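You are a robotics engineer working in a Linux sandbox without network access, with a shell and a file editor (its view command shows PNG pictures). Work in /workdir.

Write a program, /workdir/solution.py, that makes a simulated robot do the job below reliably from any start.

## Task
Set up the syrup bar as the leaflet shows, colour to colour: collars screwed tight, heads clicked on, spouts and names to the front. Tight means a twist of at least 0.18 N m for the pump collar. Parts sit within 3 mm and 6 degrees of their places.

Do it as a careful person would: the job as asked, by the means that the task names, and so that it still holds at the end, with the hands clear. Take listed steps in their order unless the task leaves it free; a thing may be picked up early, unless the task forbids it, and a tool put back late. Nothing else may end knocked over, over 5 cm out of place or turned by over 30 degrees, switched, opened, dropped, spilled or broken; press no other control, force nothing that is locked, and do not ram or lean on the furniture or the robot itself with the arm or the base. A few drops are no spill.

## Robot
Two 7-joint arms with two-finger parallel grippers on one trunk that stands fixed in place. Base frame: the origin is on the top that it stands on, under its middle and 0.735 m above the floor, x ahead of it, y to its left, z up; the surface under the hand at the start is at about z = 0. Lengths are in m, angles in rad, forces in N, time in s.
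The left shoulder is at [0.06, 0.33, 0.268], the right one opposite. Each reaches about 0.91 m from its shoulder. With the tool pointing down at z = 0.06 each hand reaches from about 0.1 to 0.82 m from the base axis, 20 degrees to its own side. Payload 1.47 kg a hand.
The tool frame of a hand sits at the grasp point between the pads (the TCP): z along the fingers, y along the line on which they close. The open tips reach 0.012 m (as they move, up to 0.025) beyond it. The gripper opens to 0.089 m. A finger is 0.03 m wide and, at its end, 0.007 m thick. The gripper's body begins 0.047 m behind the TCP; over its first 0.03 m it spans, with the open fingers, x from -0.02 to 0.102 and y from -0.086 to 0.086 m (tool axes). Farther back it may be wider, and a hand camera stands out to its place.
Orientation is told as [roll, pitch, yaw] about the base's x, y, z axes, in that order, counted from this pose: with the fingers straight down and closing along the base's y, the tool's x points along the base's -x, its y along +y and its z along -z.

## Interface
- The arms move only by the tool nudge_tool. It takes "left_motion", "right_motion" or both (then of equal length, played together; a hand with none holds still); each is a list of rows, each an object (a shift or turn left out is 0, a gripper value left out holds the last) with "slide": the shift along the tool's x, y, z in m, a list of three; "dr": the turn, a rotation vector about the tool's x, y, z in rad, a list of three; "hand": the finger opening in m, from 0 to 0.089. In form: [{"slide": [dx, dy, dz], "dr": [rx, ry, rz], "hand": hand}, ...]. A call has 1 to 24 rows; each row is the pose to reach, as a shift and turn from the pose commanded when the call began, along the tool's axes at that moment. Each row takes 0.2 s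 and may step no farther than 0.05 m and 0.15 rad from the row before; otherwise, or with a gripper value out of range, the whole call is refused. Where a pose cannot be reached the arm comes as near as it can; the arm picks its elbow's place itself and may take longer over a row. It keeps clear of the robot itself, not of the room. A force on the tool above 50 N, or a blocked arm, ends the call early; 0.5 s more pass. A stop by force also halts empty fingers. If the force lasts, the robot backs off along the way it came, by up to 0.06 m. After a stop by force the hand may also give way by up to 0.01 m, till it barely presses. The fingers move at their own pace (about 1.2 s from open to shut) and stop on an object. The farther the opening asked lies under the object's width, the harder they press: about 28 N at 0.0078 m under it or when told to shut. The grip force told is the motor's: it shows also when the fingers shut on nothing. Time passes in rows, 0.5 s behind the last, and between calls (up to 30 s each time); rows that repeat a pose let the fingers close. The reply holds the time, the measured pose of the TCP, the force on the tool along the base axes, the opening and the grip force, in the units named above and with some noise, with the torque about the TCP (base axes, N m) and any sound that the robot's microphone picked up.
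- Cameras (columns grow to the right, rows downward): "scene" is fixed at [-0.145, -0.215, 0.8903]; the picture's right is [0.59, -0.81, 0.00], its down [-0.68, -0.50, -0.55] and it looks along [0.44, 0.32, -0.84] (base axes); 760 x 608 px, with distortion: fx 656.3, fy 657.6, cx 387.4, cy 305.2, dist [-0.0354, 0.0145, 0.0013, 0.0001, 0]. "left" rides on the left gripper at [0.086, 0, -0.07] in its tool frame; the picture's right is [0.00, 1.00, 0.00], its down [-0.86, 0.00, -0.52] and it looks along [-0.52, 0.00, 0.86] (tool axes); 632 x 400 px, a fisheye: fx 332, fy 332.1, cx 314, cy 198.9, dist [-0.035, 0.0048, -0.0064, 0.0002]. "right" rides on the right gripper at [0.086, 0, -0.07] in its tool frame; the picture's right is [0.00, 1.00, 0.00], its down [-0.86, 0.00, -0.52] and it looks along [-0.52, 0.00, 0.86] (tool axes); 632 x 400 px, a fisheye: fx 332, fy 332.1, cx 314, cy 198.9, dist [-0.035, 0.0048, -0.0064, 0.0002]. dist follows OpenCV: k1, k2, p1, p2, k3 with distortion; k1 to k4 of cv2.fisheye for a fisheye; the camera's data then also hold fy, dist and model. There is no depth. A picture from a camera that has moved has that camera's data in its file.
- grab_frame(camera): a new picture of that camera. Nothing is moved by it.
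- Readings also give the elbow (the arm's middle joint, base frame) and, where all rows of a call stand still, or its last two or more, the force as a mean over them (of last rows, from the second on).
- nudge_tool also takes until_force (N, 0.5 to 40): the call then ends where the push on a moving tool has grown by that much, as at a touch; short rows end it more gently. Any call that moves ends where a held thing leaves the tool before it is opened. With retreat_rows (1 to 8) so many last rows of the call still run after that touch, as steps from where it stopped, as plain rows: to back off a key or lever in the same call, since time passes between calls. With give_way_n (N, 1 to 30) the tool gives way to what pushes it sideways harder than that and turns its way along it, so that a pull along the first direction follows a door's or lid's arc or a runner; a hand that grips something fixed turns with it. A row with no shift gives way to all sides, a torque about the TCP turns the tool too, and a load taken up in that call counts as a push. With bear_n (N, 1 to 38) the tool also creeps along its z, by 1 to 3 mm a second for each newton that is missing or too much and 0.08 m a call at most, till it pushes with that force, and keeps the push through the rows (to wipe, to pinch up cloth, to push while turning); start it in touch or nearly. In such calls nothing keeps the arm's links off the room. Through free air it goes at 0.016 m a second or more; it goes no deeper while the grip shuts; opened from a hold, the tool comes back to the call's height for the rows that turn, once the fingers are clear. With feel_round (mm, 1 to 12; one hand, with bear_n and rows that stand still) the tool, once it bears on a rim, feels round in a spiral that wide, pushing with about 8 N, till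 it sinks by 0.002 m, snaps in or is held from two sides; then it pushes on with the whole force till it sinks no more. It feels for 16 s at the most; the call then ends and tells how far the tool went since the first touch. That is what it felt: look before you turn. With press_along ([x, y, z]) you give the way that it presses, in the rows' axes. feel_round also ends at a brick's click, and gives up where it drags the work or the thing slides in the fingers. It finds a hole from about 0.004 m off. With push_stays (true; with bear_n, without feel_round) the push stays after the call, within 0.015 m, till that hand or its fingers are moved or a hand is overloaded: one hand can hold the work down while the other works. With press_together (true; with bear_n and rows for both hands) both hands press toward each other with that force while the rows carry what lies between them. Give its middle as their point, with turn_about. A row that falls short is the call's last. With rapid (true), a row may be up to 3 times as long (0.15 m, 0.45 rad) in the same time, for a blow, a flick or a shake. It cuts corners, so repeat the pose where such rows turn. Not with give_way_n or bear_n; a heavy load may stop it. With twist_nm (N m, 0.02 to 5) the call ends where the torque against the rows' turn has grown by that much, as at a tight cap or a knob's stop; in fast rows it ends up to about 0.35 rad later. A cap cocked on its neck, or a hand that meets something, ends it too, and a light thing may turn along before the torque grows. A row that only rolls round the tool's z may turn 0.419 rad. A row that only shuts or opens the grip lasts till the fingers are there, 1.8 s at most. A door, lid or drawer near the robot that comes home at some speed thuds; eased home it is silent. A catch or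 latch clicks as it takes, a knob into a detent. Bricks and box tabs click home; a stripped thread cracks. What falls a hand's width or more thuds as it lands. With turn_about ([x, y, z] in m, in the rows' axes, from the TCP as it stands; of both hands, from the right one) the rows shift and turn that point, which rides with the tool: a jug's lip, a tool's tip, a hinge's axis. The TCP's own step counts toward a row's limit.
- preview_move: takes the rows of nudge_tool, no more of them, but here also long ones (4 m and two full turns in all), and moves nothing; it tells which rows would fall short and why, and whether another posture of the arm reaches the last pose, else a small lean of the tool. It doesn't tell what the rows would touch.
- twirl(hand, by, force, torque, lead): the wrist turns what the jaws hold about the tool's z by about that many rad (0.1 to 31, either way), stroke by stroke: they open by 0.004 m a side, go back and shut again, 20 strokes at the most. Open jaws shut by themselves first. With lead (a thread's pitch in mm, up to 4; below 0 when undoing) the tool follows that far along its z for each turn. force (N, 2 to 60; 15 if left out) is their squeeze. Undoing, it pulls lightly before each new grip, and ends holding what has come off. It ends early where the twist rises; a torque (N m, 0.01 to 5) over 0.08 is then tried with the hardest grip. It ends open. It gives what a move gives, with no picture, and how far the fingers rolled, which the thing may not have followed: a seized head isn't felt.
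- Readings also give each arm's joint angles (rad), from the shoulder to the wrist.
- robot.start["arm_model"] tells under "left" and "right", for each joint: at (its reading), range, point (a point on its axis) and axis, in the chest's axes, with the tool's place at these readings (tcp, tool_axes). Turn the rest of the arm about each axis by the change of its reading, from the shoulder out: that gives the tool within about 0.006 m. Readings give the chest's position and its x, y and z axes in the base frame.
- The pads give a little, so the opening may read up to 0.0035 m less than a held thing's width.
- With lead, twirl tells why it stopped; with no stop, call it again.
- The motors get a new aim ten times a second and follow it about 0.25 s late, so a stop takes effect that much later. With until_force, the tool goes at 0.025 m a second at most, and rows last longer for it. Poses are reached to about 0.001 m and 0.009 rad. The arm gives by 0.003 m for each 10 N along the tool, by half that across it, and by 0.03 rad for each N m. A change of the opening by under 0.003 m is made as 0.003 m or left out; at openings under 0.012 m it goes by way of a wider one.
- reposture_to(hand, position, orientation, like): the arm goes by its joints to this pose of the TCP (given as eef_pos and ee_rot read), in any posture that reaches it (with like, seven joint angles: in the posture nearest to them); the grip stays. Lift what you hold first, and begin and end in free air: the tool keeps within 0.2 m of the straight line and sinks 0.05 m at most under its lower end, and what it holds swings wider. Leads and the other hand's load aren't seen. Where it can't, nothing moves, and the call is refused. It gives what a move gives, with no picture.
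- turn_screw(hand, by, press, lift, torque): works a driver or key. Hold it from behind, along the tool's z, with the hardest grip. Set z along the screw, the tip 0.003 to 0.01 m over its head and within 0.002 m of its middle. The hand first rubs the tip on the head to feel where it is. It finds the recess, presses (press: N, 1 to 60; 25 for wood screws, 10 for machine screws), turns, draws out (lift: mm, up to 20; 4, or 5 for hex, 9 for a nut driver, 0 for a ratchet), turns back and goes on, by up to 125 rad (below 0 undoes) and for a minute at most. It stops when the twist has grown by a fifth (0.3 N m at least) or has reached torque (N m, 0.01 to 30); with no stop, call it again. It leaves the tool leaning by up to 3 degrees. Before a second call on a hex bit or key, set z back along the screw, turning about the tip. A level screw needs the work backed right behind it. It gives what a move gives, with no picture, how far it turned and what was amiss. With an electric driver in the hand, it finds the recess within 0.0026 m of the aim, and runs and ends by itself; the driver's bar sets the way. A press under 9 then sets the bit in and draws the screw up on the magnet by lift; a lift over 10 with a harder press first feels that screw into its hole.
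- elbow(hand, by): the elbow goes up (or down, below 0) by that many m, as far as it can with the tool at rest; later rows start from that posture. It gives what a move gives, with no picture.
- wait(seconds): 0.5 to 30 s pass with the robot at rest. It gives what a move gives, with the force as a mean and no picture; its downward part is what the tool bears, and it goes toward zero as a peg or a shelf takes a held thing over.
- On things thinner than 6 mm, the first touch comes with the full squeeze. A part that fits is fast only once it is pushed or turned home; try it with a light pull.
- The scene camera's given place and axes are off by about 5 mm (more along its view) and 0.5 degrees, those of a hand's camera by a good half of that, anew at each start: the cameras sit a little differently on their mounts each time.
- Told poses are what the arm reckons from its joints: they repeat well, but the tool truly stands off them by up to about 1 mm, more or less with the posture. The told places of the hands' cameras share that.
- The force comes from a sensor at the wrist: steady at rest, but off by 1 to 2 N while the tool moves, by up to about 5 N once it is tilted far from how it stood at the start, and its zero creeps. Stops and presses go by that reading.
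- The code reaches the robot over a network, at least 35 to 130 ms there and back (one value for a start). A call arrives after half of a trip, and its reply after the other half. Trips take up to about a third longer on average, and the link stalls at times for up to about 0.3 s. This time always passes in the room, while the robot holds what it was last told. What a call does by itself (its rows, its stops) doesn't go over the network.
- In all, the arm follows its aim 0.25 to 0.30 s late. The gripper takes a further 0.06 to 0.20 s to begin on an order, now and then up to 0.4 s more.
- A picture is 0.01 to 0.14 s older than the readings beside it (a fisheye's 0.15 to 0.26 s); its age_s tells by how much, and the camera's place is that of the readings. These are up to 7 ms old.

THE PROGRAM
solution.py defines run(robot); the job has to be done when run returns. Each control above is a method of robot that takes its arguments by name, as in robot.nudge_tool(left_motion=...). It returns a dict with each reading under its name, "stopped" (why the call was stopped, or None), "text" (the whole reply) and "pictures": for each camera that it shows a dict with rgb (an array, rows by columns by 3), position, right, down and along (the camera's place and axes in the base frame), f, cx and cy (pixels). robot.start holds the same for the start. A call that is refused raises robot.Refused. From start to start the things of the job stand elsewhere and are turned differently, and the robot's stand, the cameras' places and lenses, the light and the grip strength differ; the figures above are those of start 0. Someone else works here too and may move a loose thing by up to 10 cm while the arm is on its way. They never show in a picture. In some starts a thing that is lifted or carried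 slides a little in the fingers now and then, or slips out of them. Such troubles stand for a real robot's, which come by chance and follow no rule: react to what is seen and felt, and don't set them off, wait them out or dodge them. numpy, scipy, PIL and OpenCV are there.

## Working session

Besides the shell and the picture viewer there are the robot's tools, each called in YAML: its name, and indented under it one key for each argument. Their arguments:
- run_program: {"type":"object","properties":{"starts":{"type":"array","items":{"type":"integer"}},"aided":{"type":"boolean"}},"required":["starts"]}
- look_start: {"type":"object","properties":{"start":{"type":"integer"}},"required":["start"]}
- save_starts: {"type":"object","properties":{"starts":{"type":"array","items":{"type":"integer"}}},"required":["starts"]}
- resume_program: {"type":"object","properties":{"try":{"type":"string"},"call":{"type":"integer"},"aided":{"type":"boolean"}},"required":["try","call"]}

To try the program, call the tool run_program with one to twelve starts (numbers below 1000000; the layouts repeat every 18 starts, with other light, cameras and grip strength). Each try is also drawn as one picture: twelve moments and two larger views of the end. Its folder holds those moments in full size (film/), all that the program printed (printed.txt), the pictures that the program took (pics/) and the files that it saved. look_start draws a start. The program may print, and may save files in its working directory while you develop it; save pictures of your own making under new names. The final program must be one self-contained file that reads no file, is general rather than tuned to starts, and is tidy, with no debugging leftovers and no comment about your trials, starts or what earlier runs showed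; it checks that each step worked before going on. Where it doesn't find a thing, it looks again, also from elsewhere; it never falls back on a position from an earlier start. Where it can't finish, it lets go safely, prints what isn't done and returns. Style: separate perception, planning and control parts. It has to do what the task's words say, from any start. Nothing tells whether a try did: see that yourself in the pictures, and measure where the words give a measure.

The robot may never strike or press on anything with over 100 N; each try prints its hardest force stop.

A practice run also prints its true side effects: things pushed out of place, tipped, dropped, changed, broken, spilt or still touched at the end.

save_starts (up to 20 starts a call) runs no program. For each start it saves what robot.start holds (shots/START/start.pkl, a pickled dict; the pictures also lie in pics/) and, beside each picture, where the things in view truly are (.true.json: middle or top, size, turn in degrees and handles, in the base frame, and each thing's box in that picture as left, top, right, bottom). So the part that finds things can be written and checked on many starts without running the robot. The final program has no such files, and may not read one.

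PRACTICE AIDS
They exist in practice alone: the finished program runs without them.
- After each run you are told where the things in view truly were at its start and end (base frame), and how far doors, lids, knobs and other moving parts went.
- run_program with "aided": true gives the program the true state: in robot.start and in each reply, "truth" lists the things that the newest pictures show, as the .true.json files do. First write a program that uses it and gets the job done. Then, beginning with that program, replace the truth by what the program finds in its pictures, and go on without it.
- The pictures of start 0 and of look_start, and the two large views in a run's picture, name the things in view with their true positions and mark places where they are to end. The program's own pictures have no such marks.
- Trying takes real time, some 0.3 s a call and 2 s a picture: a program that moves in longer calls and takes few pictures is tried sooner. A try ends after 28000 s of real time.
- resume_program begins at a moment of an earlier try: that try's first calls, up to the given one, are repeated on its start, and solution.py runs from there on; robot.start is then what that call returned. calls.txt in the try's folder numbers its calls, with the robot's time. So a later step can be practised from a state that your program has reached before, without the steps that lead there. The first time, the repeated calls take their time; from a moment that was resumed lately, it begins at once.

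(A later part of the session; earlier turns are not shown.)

run_program:
  starts: [48,49,50,51,52,53,54,55,56,58,59,61]
  aided: true

```text
start 48: the program ran to its end; ended at 2071 s after 1156 calls; force stops 0; side effects: none; picture: runs/037_start48/film.png
truly, at the start (base frame, m): syrup caddy middle [0.322, 0.123, 0.02], turned -79.0 degrees; yellow syrup bottle middle [0.138, 0.088, 0.061], turned -113.0 degrees; yellow syrup pump middle [0.341, 0.36, 0.088], turned -101.0 degrees; yellow name card middle [0.389, -0.143, 0.028], turned -93.0 degrees; red syrup bottle middle [0.111, 0.198, 0.061], turned -52.0 degrees; red syrup pump middle [0.364, 0.482, 0.088], turned -101.0 degrees; red name card middle [0.385, -0.223, 0.028], turned -93.0 degrees; green syrup bottle middle [0.227, 0.312, 0.061], turned 49.0 degrees; green syrup pump middle [0.352, 0.421, 0.088], turned -101.0 degrees; green name card middle [0.394, -0.064, 0.028], turned -93.0 degrees; pump collar middle [0.192, -0.032, 0.009], turned -109.0 degrees; yellow pump head middle [0.184, -0.118, 0.012], turned -90.0 degrees; pump collar middle [0.084, -0.064, 0.009], turned -84.0 degrees; red pump head middle [0.265, -0.079, 0.012], turned -42.0 degrees; pump collar middle [0.073, -0.131, 0.009], turned -52.0 degrees; green pump head middle [0.261, -0.177, 0.012], turned -111.0 degrees
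truly, at the end (base frame, m): syrup caddy middle [0.322, 0.123, 0.02], turned -79.0 degrees; yellow syrup bottle middle [0.326, 0.204, 0.075], turned -79.0 degrees; yellow syrup pump middle [0.326, 0.204, 0.104], turned 147.0 degrees; yellow name card middle [0.269, 0.194, 0.047], turned -79.0 degrees; red syrup bottle middle [0.34, 0.126, 0.075], turned 12.0 degrees; red syrup pump middle [0.339, 0.126, 0.104], turned -177.0 degrees; red name card middle [0.284, 0.115, 0.047], turned -80.0 degrees; green syrup bottle middle [0.355, 0.047, 0.075], turned -79.0 degrees; green syrup pump middle [0.355, 0.047, 0.104], turned -104.0 degrees; green name card middle [0.299, 0.037, 0.047], turned -80.0 degrees; pump collar middle [0.326, 0.204, 0.132], turned -126.0 degrees; yellow pump head middle [0.31, 0.201, 0.18], turned -80.0 degrees; pump collar middle [0.355, 0.047, 0.132], turned -83.0 degrees; red pump head middle [0.323, 0.123, 0.18], turned -79.0 degrees; pump collar middle [0.34, 0.126, 0.132], turned -46.0 degrees; green pump head middle [0.339, 0.045, 0.18], turned -80.0 degrees
Trouble: tossed yellow bottle
Trouble: tossed yellow collar
Trouble: tossed yellow head
Trouble: tossed green card
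Trouble: not where it was: red card
Trouble: not where it was: yellow card
The syrup bar is set up.
done 15 pictures 235 cpu 132

start 49: the program ran to its end; ended at 2211 s after 1224 calls; force stops 0; side effects: none; picture: runs/037_start49/film.png
truly, at the start (base frame, m): syrup caddy middle [0.32, 0.038, 0.02], turned 9.0 degrees; yellow syrup bottle middle [0.173, 0.236, 0.061], turned 159.0 degrees; yellow syrup pump middle [0.401, 0.267, 0.088], turned -110.0 degrees; yellow name card middle [0.419, -0.199, 0.028], turned -91.0 degrees; red syrup bottle middle [0.558, 0.338, 0.061], turned 87.0 degrees; red syrup pump middle [0.443, 0.384, 0.088], turned -110.0 degrees; red name card middle [0.417, -0.279, 0.028], turned -91.0 degrees; green syrup bottle middle [0.37, 0.178, 0.061], turned 133.0 degrees; green syrup pump middle [0.422, 0.325, 0.088], turned -110.0 degrees; green name card middle [0.421, -0.119, 0.028], turned -91.0 degrees; pump collar middle [0.123, 0.013, 0.009], turned -95.0 degrees; yellow pump head middle [0.348, -0.262, 0.012], turned -106.0 degrees; pump collar middle [0.183, -0.165, 0.009], turned -128.0 degrees; red pump head middle [0.352, -0.099, 0.012], turned -94.0 degrees; pump collar middle [0.201, -0.293, 0.009], turned -131.0 degrees; green pump head middle [0.239, -0.096, 0.012], turned -65.0 degrees
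truly, at the end (base frame, m): syrup caddy middle [0.32, 0.038, 0.02], turned 9.0 degrees; yellow syrup bottle middle [0.239, 0.044, 0.075], turned -170.0 degrees; yellow syrup pump middle [0.238, 0.044, 0.104], turned -94.0 degrees; yellow name card middle [0.247, -0.012, 0.047], turned 9.0 degrees; red syrup bottle middle [0.317, 0.056, 0.075], turned 100.0 degrees; red syrup pump middle [0.317, 0.056, 0.104], turned -95.0 degrees; red name card middle [0.326, 0.0, 0.047], turned 9.0 degrees; green syrup bottle middle [0.396, 0.068, 0.075], turned 101.0 degrees; green syrup pump middle [0.396, 0.068, 0.104], turned -158.0 degrees; green name card middle [0.405, 0.013, 0.047], turned 9.0 degrees; pump collar middle [0.317, 0.056, 0.132], turned -125.0 degrees; yellow pump head middle [0.241, 0.028, 0.18], turned 11.0 degrees; pump collar middle [0.396, 0.068, 0.132], turned 54.0 degrees; red pump head middle [0.319, 0.04, 0.18], turned 7.0 degrees; pump collar middle [0.239, 0.044, 0.132], turned -165.0 degrees; green pump head middle [0.399, 0.052, 0.18], turned 9.0 degrees
Trouble: tossed yellow pump
Trouble: not where it was: green collar
Trouble: tossed green collar
Trouble: the right arm was stopped: stopped (right hand): the held thing left the tool; the commanded pose is now the measured one
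Trouble: tossed green head
Trouble: tossed yellow card
Trouble: not where it was: green card
Trouble: the yellow card lies otherwise in the fingers than it seemed
The syrup bar is set up.
done 15 pictures 246 cpu 156

start 50: the program ran to its end; ended at 2142 s after 1168 calls; force stops 1, the hardest at 50 N; side effects: none; picture: runs/037_start50/film.png
truly, at the start (base frame, m): syrup caddy middle [0.313, 0.18, 0.02], turned 126.0 degrees; yellow syrup bottle middle [0.223, 0.363, 0.061], turned -1.0 degrees; yellow syrup pump middle [0.368, 0.392, 0.088], turned -85.0 degrees; yellow name card middle [0.421, -0.127, 0.028], turned -87.0 degrees; red syrup bottle middle [0.119, 0.173, 0.061], turned -153.0 degrees; red syrup pump middle [0.357, 0.515, 0.088], turned -85.0 degrees; red name card middle [0.425, -0.207, 0.028], turned -87.0 degrees; green syrup bottle middle [0.271, 0.586, 0.061], turned 128.0 degrees; green syrup pump middle [0.362, 0.454, 0.088], turned -85.0 degrees; green name card middle [0.418, -0.047, 0.028], turned -87.0 degrees; pump collar middle [0.118, 0.09, 0.009], turned -101.0 degrees; yellow pump head middle [0.348, -0.164, 0.012], turned 127.0 degrees; pump collar middle [0.203, -0.091, 0.009], turned -75.0 degrees; red pump head middle [0.181, -0.012, 0.012], turned -170.0 degrees; pump collar middle [0.271, -0.208, 0.009], turned -118.0 degrees; green pump head middle [0.276, -0.059, 0.012], turned -67.0 degrees
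truly, at the end (base frame, m): syrup caddy middle [0.275, 0.16, 0.02], turned 126.0 degrees; yellow syrup bottle middle [0.307, 0.084, 0.075], turned -143.0 degrees; yellow syrup pump middle [0.308, 0.084, 0.104], turned 162.0 degrees; yellow name card middle [0.352, 0.116, 0.047], turned 126.0 degrees; red syrup bottle middle [0.261, 0.149, 0.075], turned 38.0 degrees; red syrup pump middle [0.261, 0.149, 0.104], turned -162.0 degrees; red name card middle [0.306, 0.182, 0.047], turned 126.0 degrees; green syrup bottle middle [0.214, 0.213, 0.075], turned 36.0 degrees; green syrup pump middle [0.215, 0.214, 0.104], turned -143.0 degrees; green name card middle [0.258, 0.246, 0.047], turned 126.0 degrees; pump collar middle [0.307, 0.084, 0.132], turned -139.0 degrees; yellow pump head middle [0.32, 0.093, 0.18], turned 126.0 degrees; pump collar middle [0.261, 0.149, 0.132], turned -80.0 degrees; red pump head middle [0.274, 0.158, 0.18], turned 126.0 degrees; pump collar middle [0.214, 0.213, 0.132], turned -177.0 degrees; green pump head middle [0.227, 0.223, 0.18], turned 126.0 degrees
Trouble: tossed red bottle
Trouble: out of sight or reach: yellow collar
Trouble: tossed red head
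Trouble: the red head is not between the fingers
Trouble: the red head is not between the fingers
Trouble: tossed green card
Trouble: the green card lies otherwise in the fingers than it seemed
The syrup bar is set up.
done 15 pictures 225 cpu 145

start 51: the program ran to its end; ended at 1957 s after 1075 calls; force stops 0; side effects: none; picture: runs/037_start51/film.png
truly, at the start (base frame, m): syrup caddy middle [0.319, 0.216, 0.02], turned -18.0 degrees; yellow syrup bottle middle [0.263, 0.367, 0.061], turned -1.0 degrees; yellow syrup pump middle [0.353, 0.416, 0.088], turned -90.0 degrees; yellow name card middle [0.448, -0.033, 0.028], turned -78.0 degrees; red syrup bottle middle [0.2, 0.541, 0.061], turned -102.0 degrees; red syrup pump middle [0.352, 0.54, 0.088], turned -90.0 degrees; red name card middle [0.464, -0.111, 0.028], turned -78.0 degrees; green syrup bottle middle [0.412, 0.627, 0.061], turned 28.0 degrees; green syrup pump middle [0.352, 0.478, 0.088], turned -90.0 degrees; green name card middle [0.432, 0.045, 0.028], turned -78.0 degrees; pump collar middle [0.224, 0.026, 0.009], turned -77.0 degrees; yellow pump head middle [0.263, -0.049, 0.012], turned -67.0 degrees; pump collar middle [0.116, 0.032, 0.009], turned -86.0 degrees; red pump head middle [0.324, 0.068, 0.012], turned -94.0 degrees; pump collar middle [0.16, -0.11, 0.009], turned -59.0 degrees; green pump head middle [0.356, -0.055, 0.012], turned -109.0 degrees
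truly, at the end (base frame, m): syrup caddy middle [0.319, 0.216, 0.02], turned -18.0 degrees; yellow syrup bottle middle [0.249, 0.258, 0.075], turned -106.0 degrees; yellow syrup pump middle [0.249, 0.258, 0.104], turned -76.0 degrees; yellow name card middle [0.231, 0.204, 0.047], turned -18.0 degrees; red syrup bottle middle [0.326, 0.233, 0.075], turned 162.0 degrees; red syrup pump middle [0.326, 0.233, 0.104], turned -133.0 degrees; red name card middle [0.308, 0.181, 0.047], turned -18.0 degrees; green syrup bottle middle [0.401, 0.208, 0.075], turned -17.0 degrees; green syrup pump middle [0.401, 0.208, 0.104], turned -132.0 degrees; green name card middle [0.383, 0.155, 0.047], turned -19.0 degrees; pump collar middle [0.401, 0.208, 0.132], turned -46.0 degrees; yellow pump head middle [0.244, 0.243, 0.18], turned -18.0 degrees; pump collar middle [0.326, 0.233, 0.132], turned 6.0 degrees; red pump head middle [0.321, 0.218, 0.18], turned -19.0 degrees; pump collar middle [0.249, 0.258, 0.132], turned 125.0 degrees; green pump head middle [0.396, 0.193, 0.18], turned -17.0 degrees
Trouble: tossed yellow bottle
Trouble: tossed yellow collar
Trouble: tossed green head
Trouble: tossed yellow card
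The syrup bar is set up.
done 15 pictures 223 cpu 134

start 52: the program ran to its end; ended at 2882 s after 1604 calls; force stops 0; side effects: none; picture: runs/037_start52/film.png
truly, at the start (base frame, m): syrup caddy middle [0.347, 0.163, 0.02], turned -88.0 degrees; yellow syrup bottle middle [0.318, 0.468, 0.061], turned -37.0 degrees; yellow syrup pump middle [0.429, 0.349, 0.088], turned -120.0 degrees; yellow name card middle [0.428, -0.124, 0.028], turned -103.0 degrees; red syrup bottle middle [0.233, 0.477, 0.061], turned -43.0 degrees; red syrup pump middle [0.491, 0.456, 0.088], turned -120.0 degrees; red name card middle [0.41, -0.202, 0.028], turned -103.0 degrees; green syrup bottle middle [0.205, 0.201, 0.061], turned -159.0 degrees; green syrup pump middle [0.46, 0.402, 0.088], turned -120.0 degrees; green name card middle [0.445, -0.046, 0.028], turned -103.0 degrees; pump collar middle [0.163, 0.014, 0.009], turned -69.0 degrees; yellow pump head middle [0.293, -0.159, 0.012], turned -75.0 degrees; pump collar middle [0.17, -0.052, 0.009], turned -10.0 degrees; red pump head middle [0.331, -0.031, 0.012], turned -115.0 degrees; pump collar middle [0.214, -0.192, 0.009], turned -121.0 degrees; green pump head middle [0.235, -0.073, 0.012], turned -119.0 degrees
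truly, at the end (base frame, m): syrup caddy middle [0.347, 0.163, 0.02], turned -88.0 degrees; yellow syrup bottle middle [0.363, 0.244, 0.075], turned -88.0 degrees; yellow syrup pump middle [0.363, 0.244, 0.104], turned -147.0 degrees; yellow name card middle [0.428, -0.124, 0.028], turned -103.0 degrees; red syrup bottle middle [0.365, 0.164, 0.075], turned 93.0 degrees; red syrup pump middle [0.365, 0.164, 0.104], turned 142.0 degrees; red name card middle [0.412, -0.203, 0.028], turned -103.0 degrees; green syrup bottle middle [0.368, 0.083, 0.075], turned -178.0 degrees; green syrup pump middle [0.368, 0.083, 0.104], turned 151.0 degrees; green name card middle [0.445, -0.046, 0.028], turned -103.0 degrees; pump collar middle [0.365, 0.164, 0.132], turned -77.0 degrees; yellow pump head middle [0.347, 0.244, 0.179], turned -89.0 degrees; pump collar middle [0.368, 0.083, 0.132], turned 54.0 degrees; red pump head middle [0.385, -0.187, 0.016], turned 17.0 degrees; pump collar middle [0.363, 0.244, 0.132], turned -67.0 degrees; green pump head middle [0.352, 0.082, 0.181], turned -88.0 degrees
Trouble: tossed yellow bottle
Trouble: tossed red pump
Trouble: tossed green collar
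Trouble: tossed red head
Trouble: out of sight or reach: red head
Trouble: out of sight or reach: red head
Trouble: out of sight or reach: red head
Trouble: out of sight or reach: red head
Trouble: out of sight or reach: red head
Trouble: out of sight or reach: red head
Trouble: out of sight or reach: red head
Trouble: out of sight or reach: red head
Trouble: out of sight or reach: red head
Trouble: out of sight or reach: red head
Trouble: out of sight or reach: red head
Trouble: out of sight or reach: red head
Giving up: the next part could not be fitted
Not done: red head, yellow card, red card, green card
done 11 pictures 338 cpu 243

start 53: the program ran to its end; ended at 2120 s after 1205 calls; force stops 0; side effects: none; picture: runs/037_start53/film.png
truly, at the start (base frame, m): syrup caddy middle [0.313, 0.19, 0.02], turned 173.0 degrees; yellow syrup bottle middle [0.156, 0.506, 0.061], turned 29.0 degrees; yellow syrup pump middle [0.386, 0.464, 0.088], turned -86.0 degrees; yellow name card middle [0.435, -0.099, 0.028], turned -85.0 degrees; red syrup bottle middle [0.564, 0.444, 0.061], turned -3.0 degrees; red syrup pump middle [0.377, 0.588, 0.088], turned -86.0 degrees; red name card middle [0.443, -0.179, 0.028], turned -85.0 degrees; green syrup bottle middle [0.397, 0.316, 0.061], turned 96.0 degrees; green syrup pump middle [0.382, 0.526, 0.088], turned -86.0 degrees; green name card middle [0.428, -0.02, 0.028], turned -85.0 degrees; pump collar middle [0.222, 0.046, 0.009], turned 155.0 degrees; yellow pump head middle [0.277, -0.029, 0.012], turned -111.0 degrees; pump collar middle [0.133, 0.025, 0.009], turned 173.0 degrees; red pump head middle [0.414, 0.061, 0.012], turned -107.0 degrees; pump collar middle [0.183, -0.074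, 0.009], turned -73.0 degrees; green pump head middle [0.3, 0.036, 0.012], turned -103.0 degrees
truly, at the end (base frame, m): syrup caddy middle [0.278, 0.227, 0.02], turned 149.0 degrees; yellow syrup bottle middle [0.337, 0.17, 0.075], turned 60.0 degrees; yellow syrup pump middle [0.337, 0.17, 0.104], turned -85.0 degrees; yellow name card middle [0.367, 0.219, 0.047], turned 149.0 degrees; red syrup bottle middle [0.269, 0.212, 0.075], turned -120.0 degrees; red syrup pump middle [0.269, 0.211, 0.104], turned -146.0 degrees; red name card middle [0.297, 0.259, 0.047], turned 149.0 degrees; green syrup bottle middle [0.2, 0.253, 0.075], turned 58.0 degrees; green syrup pump middle [0.2, 0.254, 0.104], turned -150.0 degrees; green name card middle [0.229, 0.301, 0.047], turned 150.0 degrees; pump collar middle [0.2, 0.253, 0.132], turned 84.0 degrees; yellow pump head middle [0.345, 0.184, 0.18], turned 148.0 degrees; pump collar middle [0.269, 0.212, 0.132], turned 136.0 degrees; red pump head middle [0.277, 0.225, 0.18], turned 149.0 degrees; pump collar middle [0.337, 0.17, 0.132], turned -29.0 degrees; green pump head middle [0.208, 0.267, 0.18], turned 150.0 degrees
Trouble: not where it was: caddy
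Trouble: tossed green collar
Trouble: tossed green head
Trouble: tossed red card
The syrup bar is set up.
done 15 pictures 256 cpu 146

start 54: the program ran to its end; ended at 2556 s after 1407 calls; force stops 0; side effects: none; picture: runs/037_start54/film.png
truly, at the start (base frame, m): syrup caddy middle [0.276, 0.207, 0.02], turned 170.0 degrees; yellow syrup bottle middle [0.182, 0.338, 0.061], turned 73.0 degrees; yellow syrup pump middle [0.493, 0.362, 0.088], turned -88.0 degrees; yellow name card middle [0.436, -0.086, 0.028], turned -86.0 degrees; red syrup bottle middle [0.254, 0.513, 0.061], turned 59.0 degrees; red syrup pump middle [0.489, 0.486, 0.088], turned -88.0 degrees; red name card middle [0.441, -0.166, 0.028], turned -86.0 degrees; green syrup bottle middle [0.32, 0.335, 0.061], turned 160.0 degrees; green syrup pump middle [0.491, 0.424, 0.088], turned -88.0 degrees; green name card middle [0.431, -0.006, 0.028], turned -86.0 degrees; pump collar middle [0.238, 0.072, 0.009], turned -92.0 degrees; yellow pump head middle [0.338, -0.161, 0.012], turned -68.0 degrees; pump collar middle [0.173, -0.076, 0.009], turned 101.0 degrees; red pump head middle [0.354, 0.066, 0.012], turned 37.0 degrees; pump collar middle [0.205, -0.183, 0.009], turned -81.0 degrees; green pump head middle [0.314, -0.032, 0.012], turned -76.0 degrees
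truly, at the end (base frame, m): 
Trouble: the left hand did not get through: stopped in row 5 (left hand): the held thing left the tool; the commanded pose is now the measured one
Trouble: tossed green bottle
Trouble: tossed green pump
Trouble: tossed yellow collar
Trouble: out of sight or reach: yellow collar
Trouble: out of sight or reach: yellow collar
Trouble: out of sight or reach: yellow collar
Trouble: out of sight or reach: yellow collar
Trouble: out of sight or reach: yellow collar
Trouble: out of sight or reach: yellow collar
Trouble: out of sight or reach: yellow collar
Trouble: out of sight or reach: yellow collar
Trouble: out of sight or reach: yellow collar
Trouble: out of sight or reach: yellow collar
Trouble: out of sight or reach: yellow collar
Trouble: out of sight or reach: yellow collar
Giving up: the next part could not be fitted
Not done: yellow collar, yellow head, red head, green head, yellow card, red card, green card
done 8 pictures 284 cpu 240

start 55: the program ran to its end; ended at 2162 s after 1179 calls; force stops 0; side effects: none; picture: runs/037_start55/film.png
truly, at the start (base frame, m): syrup caddy middle [0.326, 0.101, 0.02], turned -90.0 degrees; yellow syrup bottle middle [0.203, 0.105, 0.061], turned 69.0 degrees; yellow syrup pump middle [0.436, 0.286, 0.088], turned -93.0 degrees; yellow name card middle [0.448, -0.2, 0.028], turned -88.0 degrees; red syrup bottle middle [0.302, 0.54, 0.061], turned -64.0 degrees; red syrup pump middle [0.442, 0.409, 0.088], turned -93.0 degrees; red name card middle [0.451, -0.28, 0.028], turned -88.0 degrees; green syrup bottle middle [0.174, 0.267, 0.061], turned -148.0 degrees; green syrup pump middle [0.439, 0.348, 0.088], turned -93.0 degrees; green name card middle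 [0.445, -0.12, 0.028], turned -88.0 degrees; pump collar middle [0.136, -0.044, 0.009], turned 57.0 degrees; yellow pump head middle [0.238, -0.156, 0.012], turned -43.0 degrees; pump collar middle [0.127, -0.144, 0.009], turned -92.0 degrees; red pump head middle [0.215, -0.086, 0.012], turned -115.0 degrees; pump collar middle [0.145, -0.246, 0.009], turned -105.0 degrees; green pump head middle [0.362, -0.191, 0.012], turned -81.0 degrees
truly, at the end (base frame, m): syrup caddy middle [0.326, 0.101, 0.02], turned -90.0 degrees; yellow syrup bottle middle [0.345, 0.181, 0.075], turned 1.0 degrees; yellow syrup pump middle [0.344, 0.181, 0.104], turned -29.0 degrees; yellow name card middle [0.289, 0.181, 0.047], turned -90.0 degrees; red syrup bottle middle [0.345, 0.101, 0.075], turned -90.0 degrees; red syrup pump middle [0.345, 0.101, 0.104], turned -124.0 degrees; red name card middle [0.288, 0.101, 0.047], turned -90.0 degrees; green syrup bottle middle [0.345, 0.021, 0.075], turned 90.0 degrees; green syrup pump middle [0.345, 0.021, 0.104], turned 176.0 degrees; green name card middle [0.289, 0.02, 0.047], turned -89.0 degrees; pump collar middle [0.345, 0.181, 0.132], turned 78.0 degrees; yellow pump head middle [0.328, 0.181, 0.18], turned -90.0 degrees; pump collar middle [0.345, 0.101, 0.132], turned 81.0 degrees; red pump head middle [0.329, 0.101, 0.18], turned -91.0 degrees; pump collar middle [0.345, 0.021, 0.132], turned -179.0 degrees; green pump head middle [0.33, 0.021, 0.18], turned -90.0 degrees
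Trouble: tossed green bottle
Trouble: tossed yellow pump
Trouble: the fingers did not close on the yellow pump
Trouble: tossed red collar
Trouble: tossed green head
Trouble: tossed green card
The syrup bar is set up.
done 15 pictures 240 cpu 148

start 56: the program ran to its end; ended at 2320 s after 1277 calls; force stops 0; side effects: none; picture: runs/037_start56/film.png
truly, at the start (base frame, m): syrup caddy middle [0.338, 0.053, 0.02], turned -177.0 degrees; yellow syrup bottle middle [0.155, 0.143, 0.061], turned 3.0 degrees; yellow syrup pump middle [0.293, 0.206, 0.088], turned -57.0 degrees; yellow name card middle [0.465, -0.197, 0.028], turned -91.0 degrees; red syrup bottle middle [0.273, 0.535, 0.061], turned -171.0 degrees; red syrup pump middle [0.225, 0.31, 0.088], turned -57.0 degrees; red name card middle [0.463, -0.277, 0.028], turned -91.0 degrees; green syrup bottle middle [0.142, 0.018, 0.061], turned -22.0 degrees; green syrup pump middle [0.259, 0.258, 0.088], turned -57.0 degrees; green name card middle [0.467, -0.117, 0.028], turned -91.0 degrees; pump collar middle [0.169, -0.054, 0.009], turned -76.0 degrees; yellow pump head middle [0.345, -0.265, 0.012], turned 36.0 degrees; pump collar middle [0.239, -0.087, 0.009], turned -91.0 degrees; red pump head middle [0.315, -0.061, 0.012], turned -85.0 degrees; pump collar middle [0.164, -0.158, 0.009], turned -84.0 degrees; green pump head middle [0.316, -0.183, 0.012], turned -82.0 degrees
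truly, at the end (base frame, m): syrup caddy middle [0.338, 0.053, 0.02], turned -177.0 degrees; yellow syrup bottle middle [0.419, 0.04, 0.075], turned 93.0 degrees; yellow syrup pump middle [0.419, 0.04, 0.104], turned -83.0 degrees; yellow name card middle [0.417, 0.095, 0.047], turned -177.0 degrees; red syrup bottle middle [0.34, 0.036, 0.075], turned 93.0 degrees; red syrup pump middle [0.34, 0.036, 0.104], turned -170.0 degrees; red name card middle [0.337, 0.09, 0.047], turned -177.0 degrees; green syrup bottle middle [0.259, 0.032, 0.075], turned 3.0 degrees; green syrup pump middle [0.259, 0.032, 0.104], turned 57.0 degrees; pump collar middle [0.419, 0.04, 0.132], turned -50.0 degrees; yellow pump head middle [0.418, 0.056, 0.181], turned -177.0 degrees; pump collar middle [0.259, 0.032, 0.132], turned -99.0 degrees; red pump head middle [0.34, 0.052, 0.18], turned -177.0 degrees; pump collar middle [0.34, 0.036, 0.132], turned -60.0 degrees; green pump head middle [0.259, 0.048, 0.18], turned -177.0 degrees; pump rack middle [0.259, 0.259, 0.06], turned -57.0 degrees
Trouble: tossed yellow bottle
Trouble: tossed green pump
Trouble: the red head is not between the fingers
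Trouble: the red head is not between the fingers
Trouble: not where it was: green head
Trouble: the red head is not between the fingers
Trouble: tossed red head
Trouble: the red head was hemmed in
Trouble: tossed green card
The syrup bar is set up.
done 15 pictures 251 cpu 158

start 58: the program ran to its end; ended at 1938 s after 1000 calls; force stops 0; side effects: none; picture: runs/037_start58/film.png
truly, at the start (base frame, m): syrup caddy middle [0.285, 0.177, 0.02], turned -132.0 degrees; yellow syrup bottle middle [0.422, 0.602, 0.061], turned 156.0 degrees; yellow syrup pump middle [0.409, 0.351, 0.088], turned -88.0 degrees; yellow name card middle [0.447, -0.113, 0.028], turned -105.0 degrees; red syrup bottle middle [0.619, 0.404, 0.061], turned -95.0 degrees; red syrup pump middle [0.404, 0.475, 0.088], turned -88.0 degrees; red name card middle [0.427, -0.19, 0.028], turned -105.0 degrees; green syrup bottle middle [0.189, 0.397, 0.061], turned -146.0 degrees; green syrup pump middle [0.406, 0.413, 0.088], turned -88.0 degrees; green name card middle [0.467, -0.035, 0.028], turned -105.0 degrees; pump collar middle [0.244, -0.021, 0.009], turned 81.0 degrees; yellow pump head middle [0.301, -0.204, 0.012], turned -92.0 degrees; pump collar middle [0.163, -0.042, 0.009], turned 33.0 degrees; red pump head middle [0.315, -0.035, 0.012], turned -98.0 degrees; pump collar middle [0.18, -0.113, 0.009], turned -60.0 degrees; green pump head middle [0.348, -0.12, 0.012], turned -60.0 degrees
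truly, at the end (base frame, m): syrup caddy middle [0.302, 0.139, 0.02], turned -132.0 degrees; yellow syrup bottle middle [0.369, 0.186, 0.075], turned 48.0 degrees; yellow syrup pump middle [0.369, 0.186, 0.104], turned -39.0 degrees; yellow name card middle [0.328, 0.223, 0.047], turned -132.0 degrees; red syrup bottle middle [0.316, 0.127, 0.075], turned 49.0 degrees; red syrup pump middle [0.316, 0.127, 0.104], turned -156.0 degrees; red name card middle [0.275, 0.163, 0.047], turned -132.0 degrees; green syrup bottle middle [0.262, 0.068, 0.075], turned -42.0 degrees; green syrup pump middle [0.262, 0.067, 0.104], turned 148.0 degrees; green name card middle [0.221, 0.105, 0.047], turned -131.0 degrees; pump collar middle [0.262, 0.068, 0.132], turned 87.0 degrees; yellow pump head middle [0.357, 0.197, 0.18], turned -131.0 degrees; pump collar middle [0.369, 0.186, 0.132], turned 69.0 degrees; red pump head middle [0.304, 0.137, 0.18], turned -131.0 degrees; pump collar middle [0.316, 0.127, 0.132], turned -42.0 degrees; green pump head middle [0.25, 0.078, 0.18], turned -132.0 degrees
Trouble: tossed green bottle
Trouble: tossed red collar
Trouble: tossed red head
Trouble: tossed green card
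The syrup bar is set up.
done 15 pictures 207 cpu 140

start 59: the program ran to its end; ended at 1782 s after 969 calls; force stops 7, the hardest at 50 N; side effects: none; picture: runs/037_start59/film.png
truly, at the start (base frame, m): syrup caddy middle [0.262, 0.148, 0.02], turned 169.0 degrees; yellow syrup bottle middle [0.266, 0.473, 0.061], turned -173.0 degrees; yellow syrup pump middle [0.401, 0.292, 0.088], turned -64.0 degrees; yellow name card middle [0.474, -0.219, 0.028], turned -111.0 degrees; red syrup bottle middle [0.383, 0.509, 0.061], turned 25.0 degrees; red syrup pump middle [0.348, 0.404, 0.088], turned -64.0 degrees; red name card middle [0.445, -0.293, 0.028], turned -111.0 degrees; green syrup bottle middle [0.163, -0.051, 0.061], turned -8.0 degrees; green syrup pump middle [0.375, 0.348, 0.088], turned -64.0 degrees; green name card middle [0.503, -0.144, 0.028], turned -111.0 degrees; pump collar middle [0.312, -0.097, 0.009], turned -99.0 degrees; yellow pump head middle [0.284, -0.236, 0.012], turned -80.0 degrees; pump collar middle [0.172, -0.143, 0.009], turned -40.0 degrees; red pump head middle [0.382, -0.011, 0.012], turned 177.0 degrees; pump collar middle [0.17, -0.221, 0.009], turned -125.0 degrees; green pump head middle [0.292, -0.165, 0.012], turned -94.0 degrees
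truly, at the end (base frame, m): syrup caddy middle [0.241, 0.111, 0.02], turned 169.0 degrees; yellow syrup bottle middle [0.317, 0.077, 0.075], turned 170.0 degrees; yellow syrup pump middle [0.316, 0.077, 0.104], turned -147.0 degrees; yellow name card middle [0.476, -0.218, 0.028], turned -111.0 degrees; red syrup bottle middle [0.237, 0.094, 0.075], turned 80.0 degrees; red syrup pump middle [0.237, 0.093, 0.104], turned -66.0 degrees; red name card middle [0.445, -0.293, 0.028], turned -111.0 degrees; green syrup bottle middle [0.16, 0.109, 0.075], turned -100.0 degrees; green syrup pump middle [0.16, 0.109, 0.104], turned -136.0 degrees; green name card middle [0.503, -0.144, 0.028], turned -111.0 degrees; pump collar middle [0.317, 0.077, 0.132], turned -129.0 degrees; yellow pump head middle [0.32, 0.093, 0.179], turned 167.0 degrees; pump collar middle [0.237, 0.094, 0.132], turned 1.0 degrees; red pump head middle [0.24, 0.109, 0.18], turned 169.0 degrees; pump collar middle [0.16, 0.109, 0.132], turned 152.0 degrees; green pump head middle [0.162, 0.124, 0.18], turned 170.0 degrees
force on the tool changed by as much as was asked; the commanded pose now lies on the row's line, as far along as the tool got
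Trouble: the left hand did not get through: stopped in row 9 (left hand): the force on the tool changed by as much as was asked; the commanded pose now lies on the row's line, as far along as the tool got
Trouble: the left hand did not get through: stopped in row 10 (left hand): the force on the tool passed its limit at 50 N (the readings are from after the stop); the commanded pose is now the measured one
Trouble: the left hand did not get through: stopped in row 10 (left hand): the force on the tool passed its limit at 50 N (the readings are from after the stop); the commanded pose is now the measured one
Trouble: the left hand did not get through: stopped in row 10 (left hand): the force on the tool passed its limit at 50 N (the readings are from after the stop); the commanded pose is now the measured one
Trouble: the left hand did not get through: stopped in row 9 (left hand): the force on the tool changed by as much as was asked; the commanded pose now lies on the row's line, as far along as the tool got
Trouble: the left hand did not get through: stopped in row 9 (left hand): the force on the tool changed by as much as was asked; the commanded pose now lies on the row's line, as far along as the tool got
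Trouble: the left hand did not get through: stopped in row 10 (left hand): the force on the tool changed by as much as was asked; the commanded pose now lies on the row's line, as far along as the tool got
Trouble: the left hand did not get through: stopped in row 10 (left hand): the force on the tool passed its limit at 50 N (the readings are from after the stop); the commanded pose is now the measured one
Trouble: the left hand did not get through: stopped in row 9 (left hand): the force on the tool passed its limit at 50 N (the readings are from after the stop); the commanded pose is now the measured one
Trouble: the left hand did not get through: stopped in row 9 (left hand): the force on the tool passed its limit at 50 N (the readings are from after the stop); the commanded pose is now the measured one
Trouble: the left hand did not get through: stopped in row 10 (left hand): the force on the tool changed by as much as was asked; the commanded pose now lies on the row's line, as far along as the tool got
Giving up: the next part could not be fitted
Not done: yellow card, red card, green card
done 12 pictures 187 cpu 132

start 61: the program ran to its end; ended at 1179 s after 759 calls; force stops 0; side effects: none; picture: runs/037_start61/film.png
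truly, at the start (base frame, m): syrup caddy middle [0.232, 0.178, 0.02], turned -172.0 degrees; yellow syrup pump middle [0.403, 0.315, 0.088], turned -94.0 degrees; yellow name card middle [0.395, -0.065, 0.028], turned -91.0 degrees; red syrup bottle middle [0.277, 0.338, 0.061], turned -45.0 degrees; red syrup pump middle [0.412, 0.439, 0.088], turned -94.0 degrees; red name card middle [0.395, -0.145, 0.028], turned -91.0 degrees; green syrup bottle middle [0.348, 0.609, 0.061], turned -79.0 degrees; green syrup pump middle [0.408, 0.377, 0.088], turned -94.0 degrees; green name card middle [0.396, 0.015, 0.028], turned -91.0 degrees; pump collar middle [0.213, 0.052, 0.009], turned -113.0 degrees; yellow pump head middle [0.178, -0.181, 0.012], turned -89.0 degrees; pump collar middle [0.205, -0.044, 0.009], turned -80.0 degrees; red pump head middle [0.307, 0.013, 0.012], turned -107.0 degrees; pump collar middle [0.133, -0.044, 0.009], turned -79.0 degrees; green pump head middle [0.317, -0.125, 0.012], turned -108.0 degrees; leaflet middle [0.555, 0.162, 0.133], turned -91.0 degrees
truly, at the end (base frame, m): syrup caddy middle [0.262, 0.155, 0.02], turned 175.0 degrees; yellow syrup bottle middle [0.082, 0.449, 0.061], turned 109.0 degrees; yellow syrup pump middle [0.403, 0.315, 0.088], turned -94.0 degrees; yellow name card middle [0.395, -0.065, 0.028], turned -91.0 degrees; red syrup bottle middle [0.261, 0.138, 0.075], turned -95.0 degrees; red syrup pump middle [0.412, 0.439, 0.088], turned -94.0 degrees; red name card middle [0.395, -0.145, 0.028], turned -91.0 degrees; green syrup bottle middle [0.18, 0.144, 0.075], turned 85.0 degrees; green syrup pump middle [0.408, 0.377, 0.088], turned -94.0 degrees; green name card middle [0.396, 0.015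, 0.028], turned -91.0 degrees; pump collar middle [0.213, 0.052, 0.009], turned -113.0 degrees; yellow pump head middle [0.178, -0.181, 0.012], turned -89.0 degrees; pump collar middle [0.205, -0.044, 0.009], turned -80.0 degrees; red pump head middle [0.307, 0.013, 0.012], turned -107.0 degrees; pump collar middle [0.133, -0.044, 0.009], turned -79.0 degrees; green pump head middle [0.317, -0.125, 0.012], turned -108.0 degrees
Trouble: tossed yellow bottle
Trouble: the left hand did not get through: out of reach
Trouble: the left hand did not get through: out of reach
Trouble: the left hand did not get through: out of reach
Trouble: the left hand did not get through: out of reach
Trouble: the left hand did not get through: out of reach
Trouble: the left hand did not get through: out of reach
Trouble: the left hand did not get through: out of reach
Trouble: the left hand did not get through: out of reach
Trouble: the left hand did not get through: out of reach
Trouble: the left hand did not get through: out of reach
Trouble: the left hand did not get through: out of reach
Giving up: the next part could not be fitted
Not done: yellow bottle, yellow pump, red pump, green pump, yellow collar, red collar, green collar, yellow head, red head, green head, yellow card, red card, green card
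done 2 pictures 177 cpu 122
```

```bash
cd /workdir; ls; ls runs | tail -20; cat runs/037_start59/printed.txt | tail -60
```

```text
base.py
build.py
cal.py
cam.py
cases.pkl
dbg.py
dev.py
dv.py
e1.py
e10.py
e11.py
e12.py
e13.py
e14.py
e15.py
e16.py
e17.py
e18.py
e19.py
e2.py
e20.py
e21.py
e22.py
e23.py
e24.py
e3.py
e4.py
e5.py
e6.py
e7.py
e8.py
e9.py
ed.py
exp1.py
exp2.py
fl.py
hd.pkl
hd.py
heads.pkl
ih.py
ih.sh
ih2.py
k0.py
kin.py
lg
lint.py
mall.sh
mkroom.py
mock.py
mockx_fall.py
mockx_jitter.py
mockx_tele.py
mont.py
ov.py
pics
room.pkl
rs.py
runs
sh0.py
sh1.py
shots
solution.py
solution_030.txt
spheres.py
src
src_018
src_019
src_023
src_028pre
src_030
src_030pre
st1.py
start0
sv.py
t1.py
t10.py
t11.py
t2.py
t3.py
t4.py
t5.py
t6.py
t7.py
t8.py
t9.py
tries.py
truth.py
uc.py
v
x.py
x2.py
030_start210
030_start211
031_start211
032_start211
033_start211
034_start211
035_start211
036_start211
037_start48
037_start49
037_start50
037_start51
037_start52
037_start53
037_start54
037_start55
037_start56
037_start58
037_start59
037_start61
Trouble: tossed yellow pump
Trouble: not where it was: red pump
Trouble: tossed green head
Trouble: the left arm was stopped: stopped (right hand): the held thing left the tool; the commanded pose is now the measured one
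Trouble: the left hand did not get through: stopped in row 9 (left hand): the force on the tool changed by as much as was asked; the commanded pose now lies on the row's line, as far along as the tool got
Trouble: the left hand did not get through: stopped in row 9 (left hand): the force on the tool changed by as much as was asked; the commanded pose now lies on the row's line, as far along as the tool got
Trouble: the left hand did not get through: stopped in row 10 (left hand): the force on the tool passed its limit at 50 N (the readings are from after the stop); the commanded pose is now the measured one
Trouble: the left hand did not get through: stopped in row 10 (left hand): the force on the tool passed its limit at 50 N (the readings are from after the stop); the commanded pose is now the measured one
Trouble: the left hand did not get through: stopped in row 10 (left hand): the force on the tool passed its limit at 50 N (the readings are from after the stop); the commanded pose is now the measured one
Trouble: the left hand did not get through: stopped in row 9 (left hand): the force on the tool changed by as much as was asked; the commanded pose now lies on the row's line, as far along as the tool got
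Trouble: the left hand did not get through: stopped in row 9 (left hand): the force on the tool changed by as much as was asked; the commanded pose now lies on the row's line, as far along as the tool got
Trouble: the left hand did not get through: stopped in row 10 (left hand): the force on the tool changed by as much as was asked; the commanded pose now lies on the row's line, as far along as the tool got
Trouble: the left hand did not get through: stopped in row 10 (left hand): the force on the tool passed its limit at 50 N (the readings are from after the stop); the commanded pose is now the measured one
Trouble: the left hand did not get through: stopped in row 9 (left hand): the force on the tool passed its limit at 50 N (the readings are from after the stop); the commanded pose is now the measured one
Trouble: the left hand did not get through: stopped in row 9 (left hand): the force on the tool passed its limit at 50 N (the readings are from after the stop); the commanded pose is now the measured one
Trouble: the left hand did not get through: stopped in row 10 (left hand): the force on the tool changed by as much as was asked; the commanded pose now lies on the row's line, as far along as the tool got
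Giving up: the next part could not be fitted
Not done: yellow card, red card, green card
done 12 pictures 187 cpu 132
```

```bash
cd /workdir; wc -l src/*; cat lg; cat build.py; cat dbg.py
```

```text
   166 src/a_geometry.py
   126 src/b_shapes.py
   136 src/c_arm.py
   356 src/d_vision.py
   271 src/e_scene.py
   413 src/f_planning.py
   132 src/fa_rescue.py
   155 src/g_control.py
   397 src/h_hands.py
   196 src/i_job.py
  2348 total
#!/bin/bash
# lg RUN [from] [to] : condensed log
sed -n "${2:-1},${3:-9999}p" /workdir/runs/$1/log.txt | sed 's/ q \[.*//; s/  */ /g; s/<run_path>.Trouble: //' | cut -c1-170
import glob,sys
src=''.join(open(f).read() for f in sorted(glob.glob('/workdir/src/*.py')))
if not sys.argv[1:]: src=''.join(l for l in src.splitlines(True) if not l.rstrip().endswith('#D'))
for f in sys.argv[1:]: src+='\n\n'+(open(f).read() if f.endswith('.py') else f+'\n')
open('/workdir/solution.py','w').write(src); compile(src,'solution.py','exec'); print(src.count('\n'),'lines')
import pickle, time, traceback
class DBG:
    job=None; lines=[]; n=0; t=0; truth=[]; events=[]; t0=time.time(); stopped=None; STOP=99
    @classmethod
    def say(c,*a):
        c.lines.append(f'{c.t:5.0f} p{c.n-1:<3d} '+' '.join(map(str,a))); open('log.txt','a').write(c.lines[-1]+'\n')
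    @classmethod
    def reply(c,r):
        c.t=r.get('time',c.t)
        if r.get('truth'): c.truth=r['truth']; c.watch()
        odd={k:v for k,v in r.items() if k=='heard' or 'leant' in k or 'reach' in k or 'short' in k}
        if odd or (r.get('stopped') and 'as was asked' not in r['stopped']): c.say('   reply',str(r.get('stopped'))[:150],odd)
    @classmethod
    def picture(c,p,cam,arms):
        q=dict(p); q['rgb']=cv2.imencode('.png',np.ascontiguousarray(p['rgb']))[1]
        j=c.job; st=[(t.kind,t.colour,t.pose) for t in j.scene.things] if j else []
        pickle.dump(dict(n=c.n,cam=cam,pic=q,q={h:a.joints for h,a in arms.items()},gaps={h:a.gap for h,a in arms.items()},tools={h:a.pose for h,a in arms.items()},
            mounts={h:a.mount.copy() for h,a in arms.items()},things=st,truth=c.truth,load={h:(a.hold.part.kind,a.hold.part.colour,a.hold.in_hand) for h,a in arms.items() if a.hold}),open(f'views{c.n//40:02d}.pkl','ab')); c.n+=1
    @classmethod
    def true_of(c,t,pose):
        out=[]
        for o in c.truth:
            if o['name'].split()[-1]==t.kind and (t.kind in('collar','caddy') or o['name'].startswith(t.colour)):
                mid={'bottle':(0,0,.061),'pump':(0,0,-.032),'collar':(0,0,.009),'head':(0,-.016,.012),'card':(0,0,.023),'caddy':(0,0,.02)}[t.kind]
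                out.append(((carry(pose,mid)-o['centre'])*1000,o))
        if not out: return ''
        e,o=min(out,key=lambda e:length(e[0])); s=f" err {e.round(1)} true {o['yaw']} {o['tilt']}"
        for a in c.job.hands.arms.values():
            if a.hold and str(a.hold.part)==str(t): s+=f" inh {(carry(inverse(a.pose),o['centre'])*1000).round(1)}"
        return s
    @classmethod
    def fit(c,body,views,shares,seen,tag='fit'):
        c.say('  ',tag,'; '.join(f'{t} {a:.2f}/{b:.2f}' for t,a,b in zip(body,shares,seen)),(body[0].pose[:3,3]*1000).round(1),f'{np.degrees(yaw_of(body[0].pose)):.1f} {np.degrees(tilt_of(body[0].pose)):.1f}',c.true_of(body[0],body[0].pose))
    @classmethod
    def note(c,what,t,arm,show=True):
        c.say(what if show else '   '+what,t,arm.side[0],(arm.pose[:3,3]*1000).round(1),'F',arm.force,'gap',arm.gap,'q',arm.joints.round(1))
    @classmethod
    def survey(c,j):
        c.say('survey',[str(t) for t in j.scene.missing()],[(a.mount[:3,3]*1000).round(1) for a in j.arms.values()])
    @classmethod
    def trouble(c,j):
        c.say('TROUBLE',traceback.format_exc().strip().split('\n')[-1]); c.STOP-=1
        if c.STOP<=0: j.troubles=99
    @classmethod
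    def found(c,t):
        if t.pose is not None: c.say('found',t,np.round(t.score,2),(t.pose[:3,3]*1000).round(1),f'{np.degrees(tilt_of(t.pose)):.0f}',c.true_of(t,t.pose))
    @classmethod
    def tried(c,*a): pass
    @classmethod
    def picked(c,arm): pass
    last={}; RESUME=None
    @classmethod
    def watch(c):
        held=[str(a.hold.part).split()[-1] for a in c.job.hands.arms.values() if a.hold] if c.job else []
        for o in c.truth:
            seen=c.last.setdefault(o['name'],[]); k=min(seen,key=lambda p:length(np.subtract(p['centre'],o['centre'])),default=None)
            d=9 if k is None else length(np.subtract(k['centre'],o['centre']))
            if o['name']=='pump collar' and len(seen)<3 and d>.01: seen.append(o); continue
            if k is None: seen.append(o); continue
            if d>.004 or abs(o['tilt']-k['tilt'])>4:
                if o['centre'][2]<.07 and o['name'].split()[-1] not in held or o['tilt']>20: c.say('MOVED',o['name'],k['centre'],'->',o['centre'],o['yaw'],o['tilt'])
                if o['name']=='pump collar': seen.append(o)
                else: seen[:]=[o]
    @classmethod
    def snap(c,j):
        T=j.scene.things
        pickle.dump(dict(poses=[t.pose for t in T],done=[t in j.done for t in T],mounts={h:a.mount for h,a in j.hands.arms.items()}),open(f'snap{c.t:.1f}.pkl','wb'))
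    @classmethod
    def resume(c,j):
        if not c.RESUME: return False
        d=pickle.load(open(c.RESUME,'rb'))
        for t,p,k in zip(j.scene.things,d['poses'],d['done']):
            t.pose=p
            if k: j.done.add(t); j.clicked.add(t)
        for h,a in j.hands.arms.items(): a.mount[:]=d['mounts'][h]
        j.hands.survey=lambda:None
        if any(d['done']): globals()['plan_caddy_slide']=lambda *a:None
        return True
    @classmethod
    def end(c): print('done',len(c.job.done),'pictures',c.n,'cpu %.0f'%time.process_time())
np.set_printoptions(suppress=True,linewidth=200)
```

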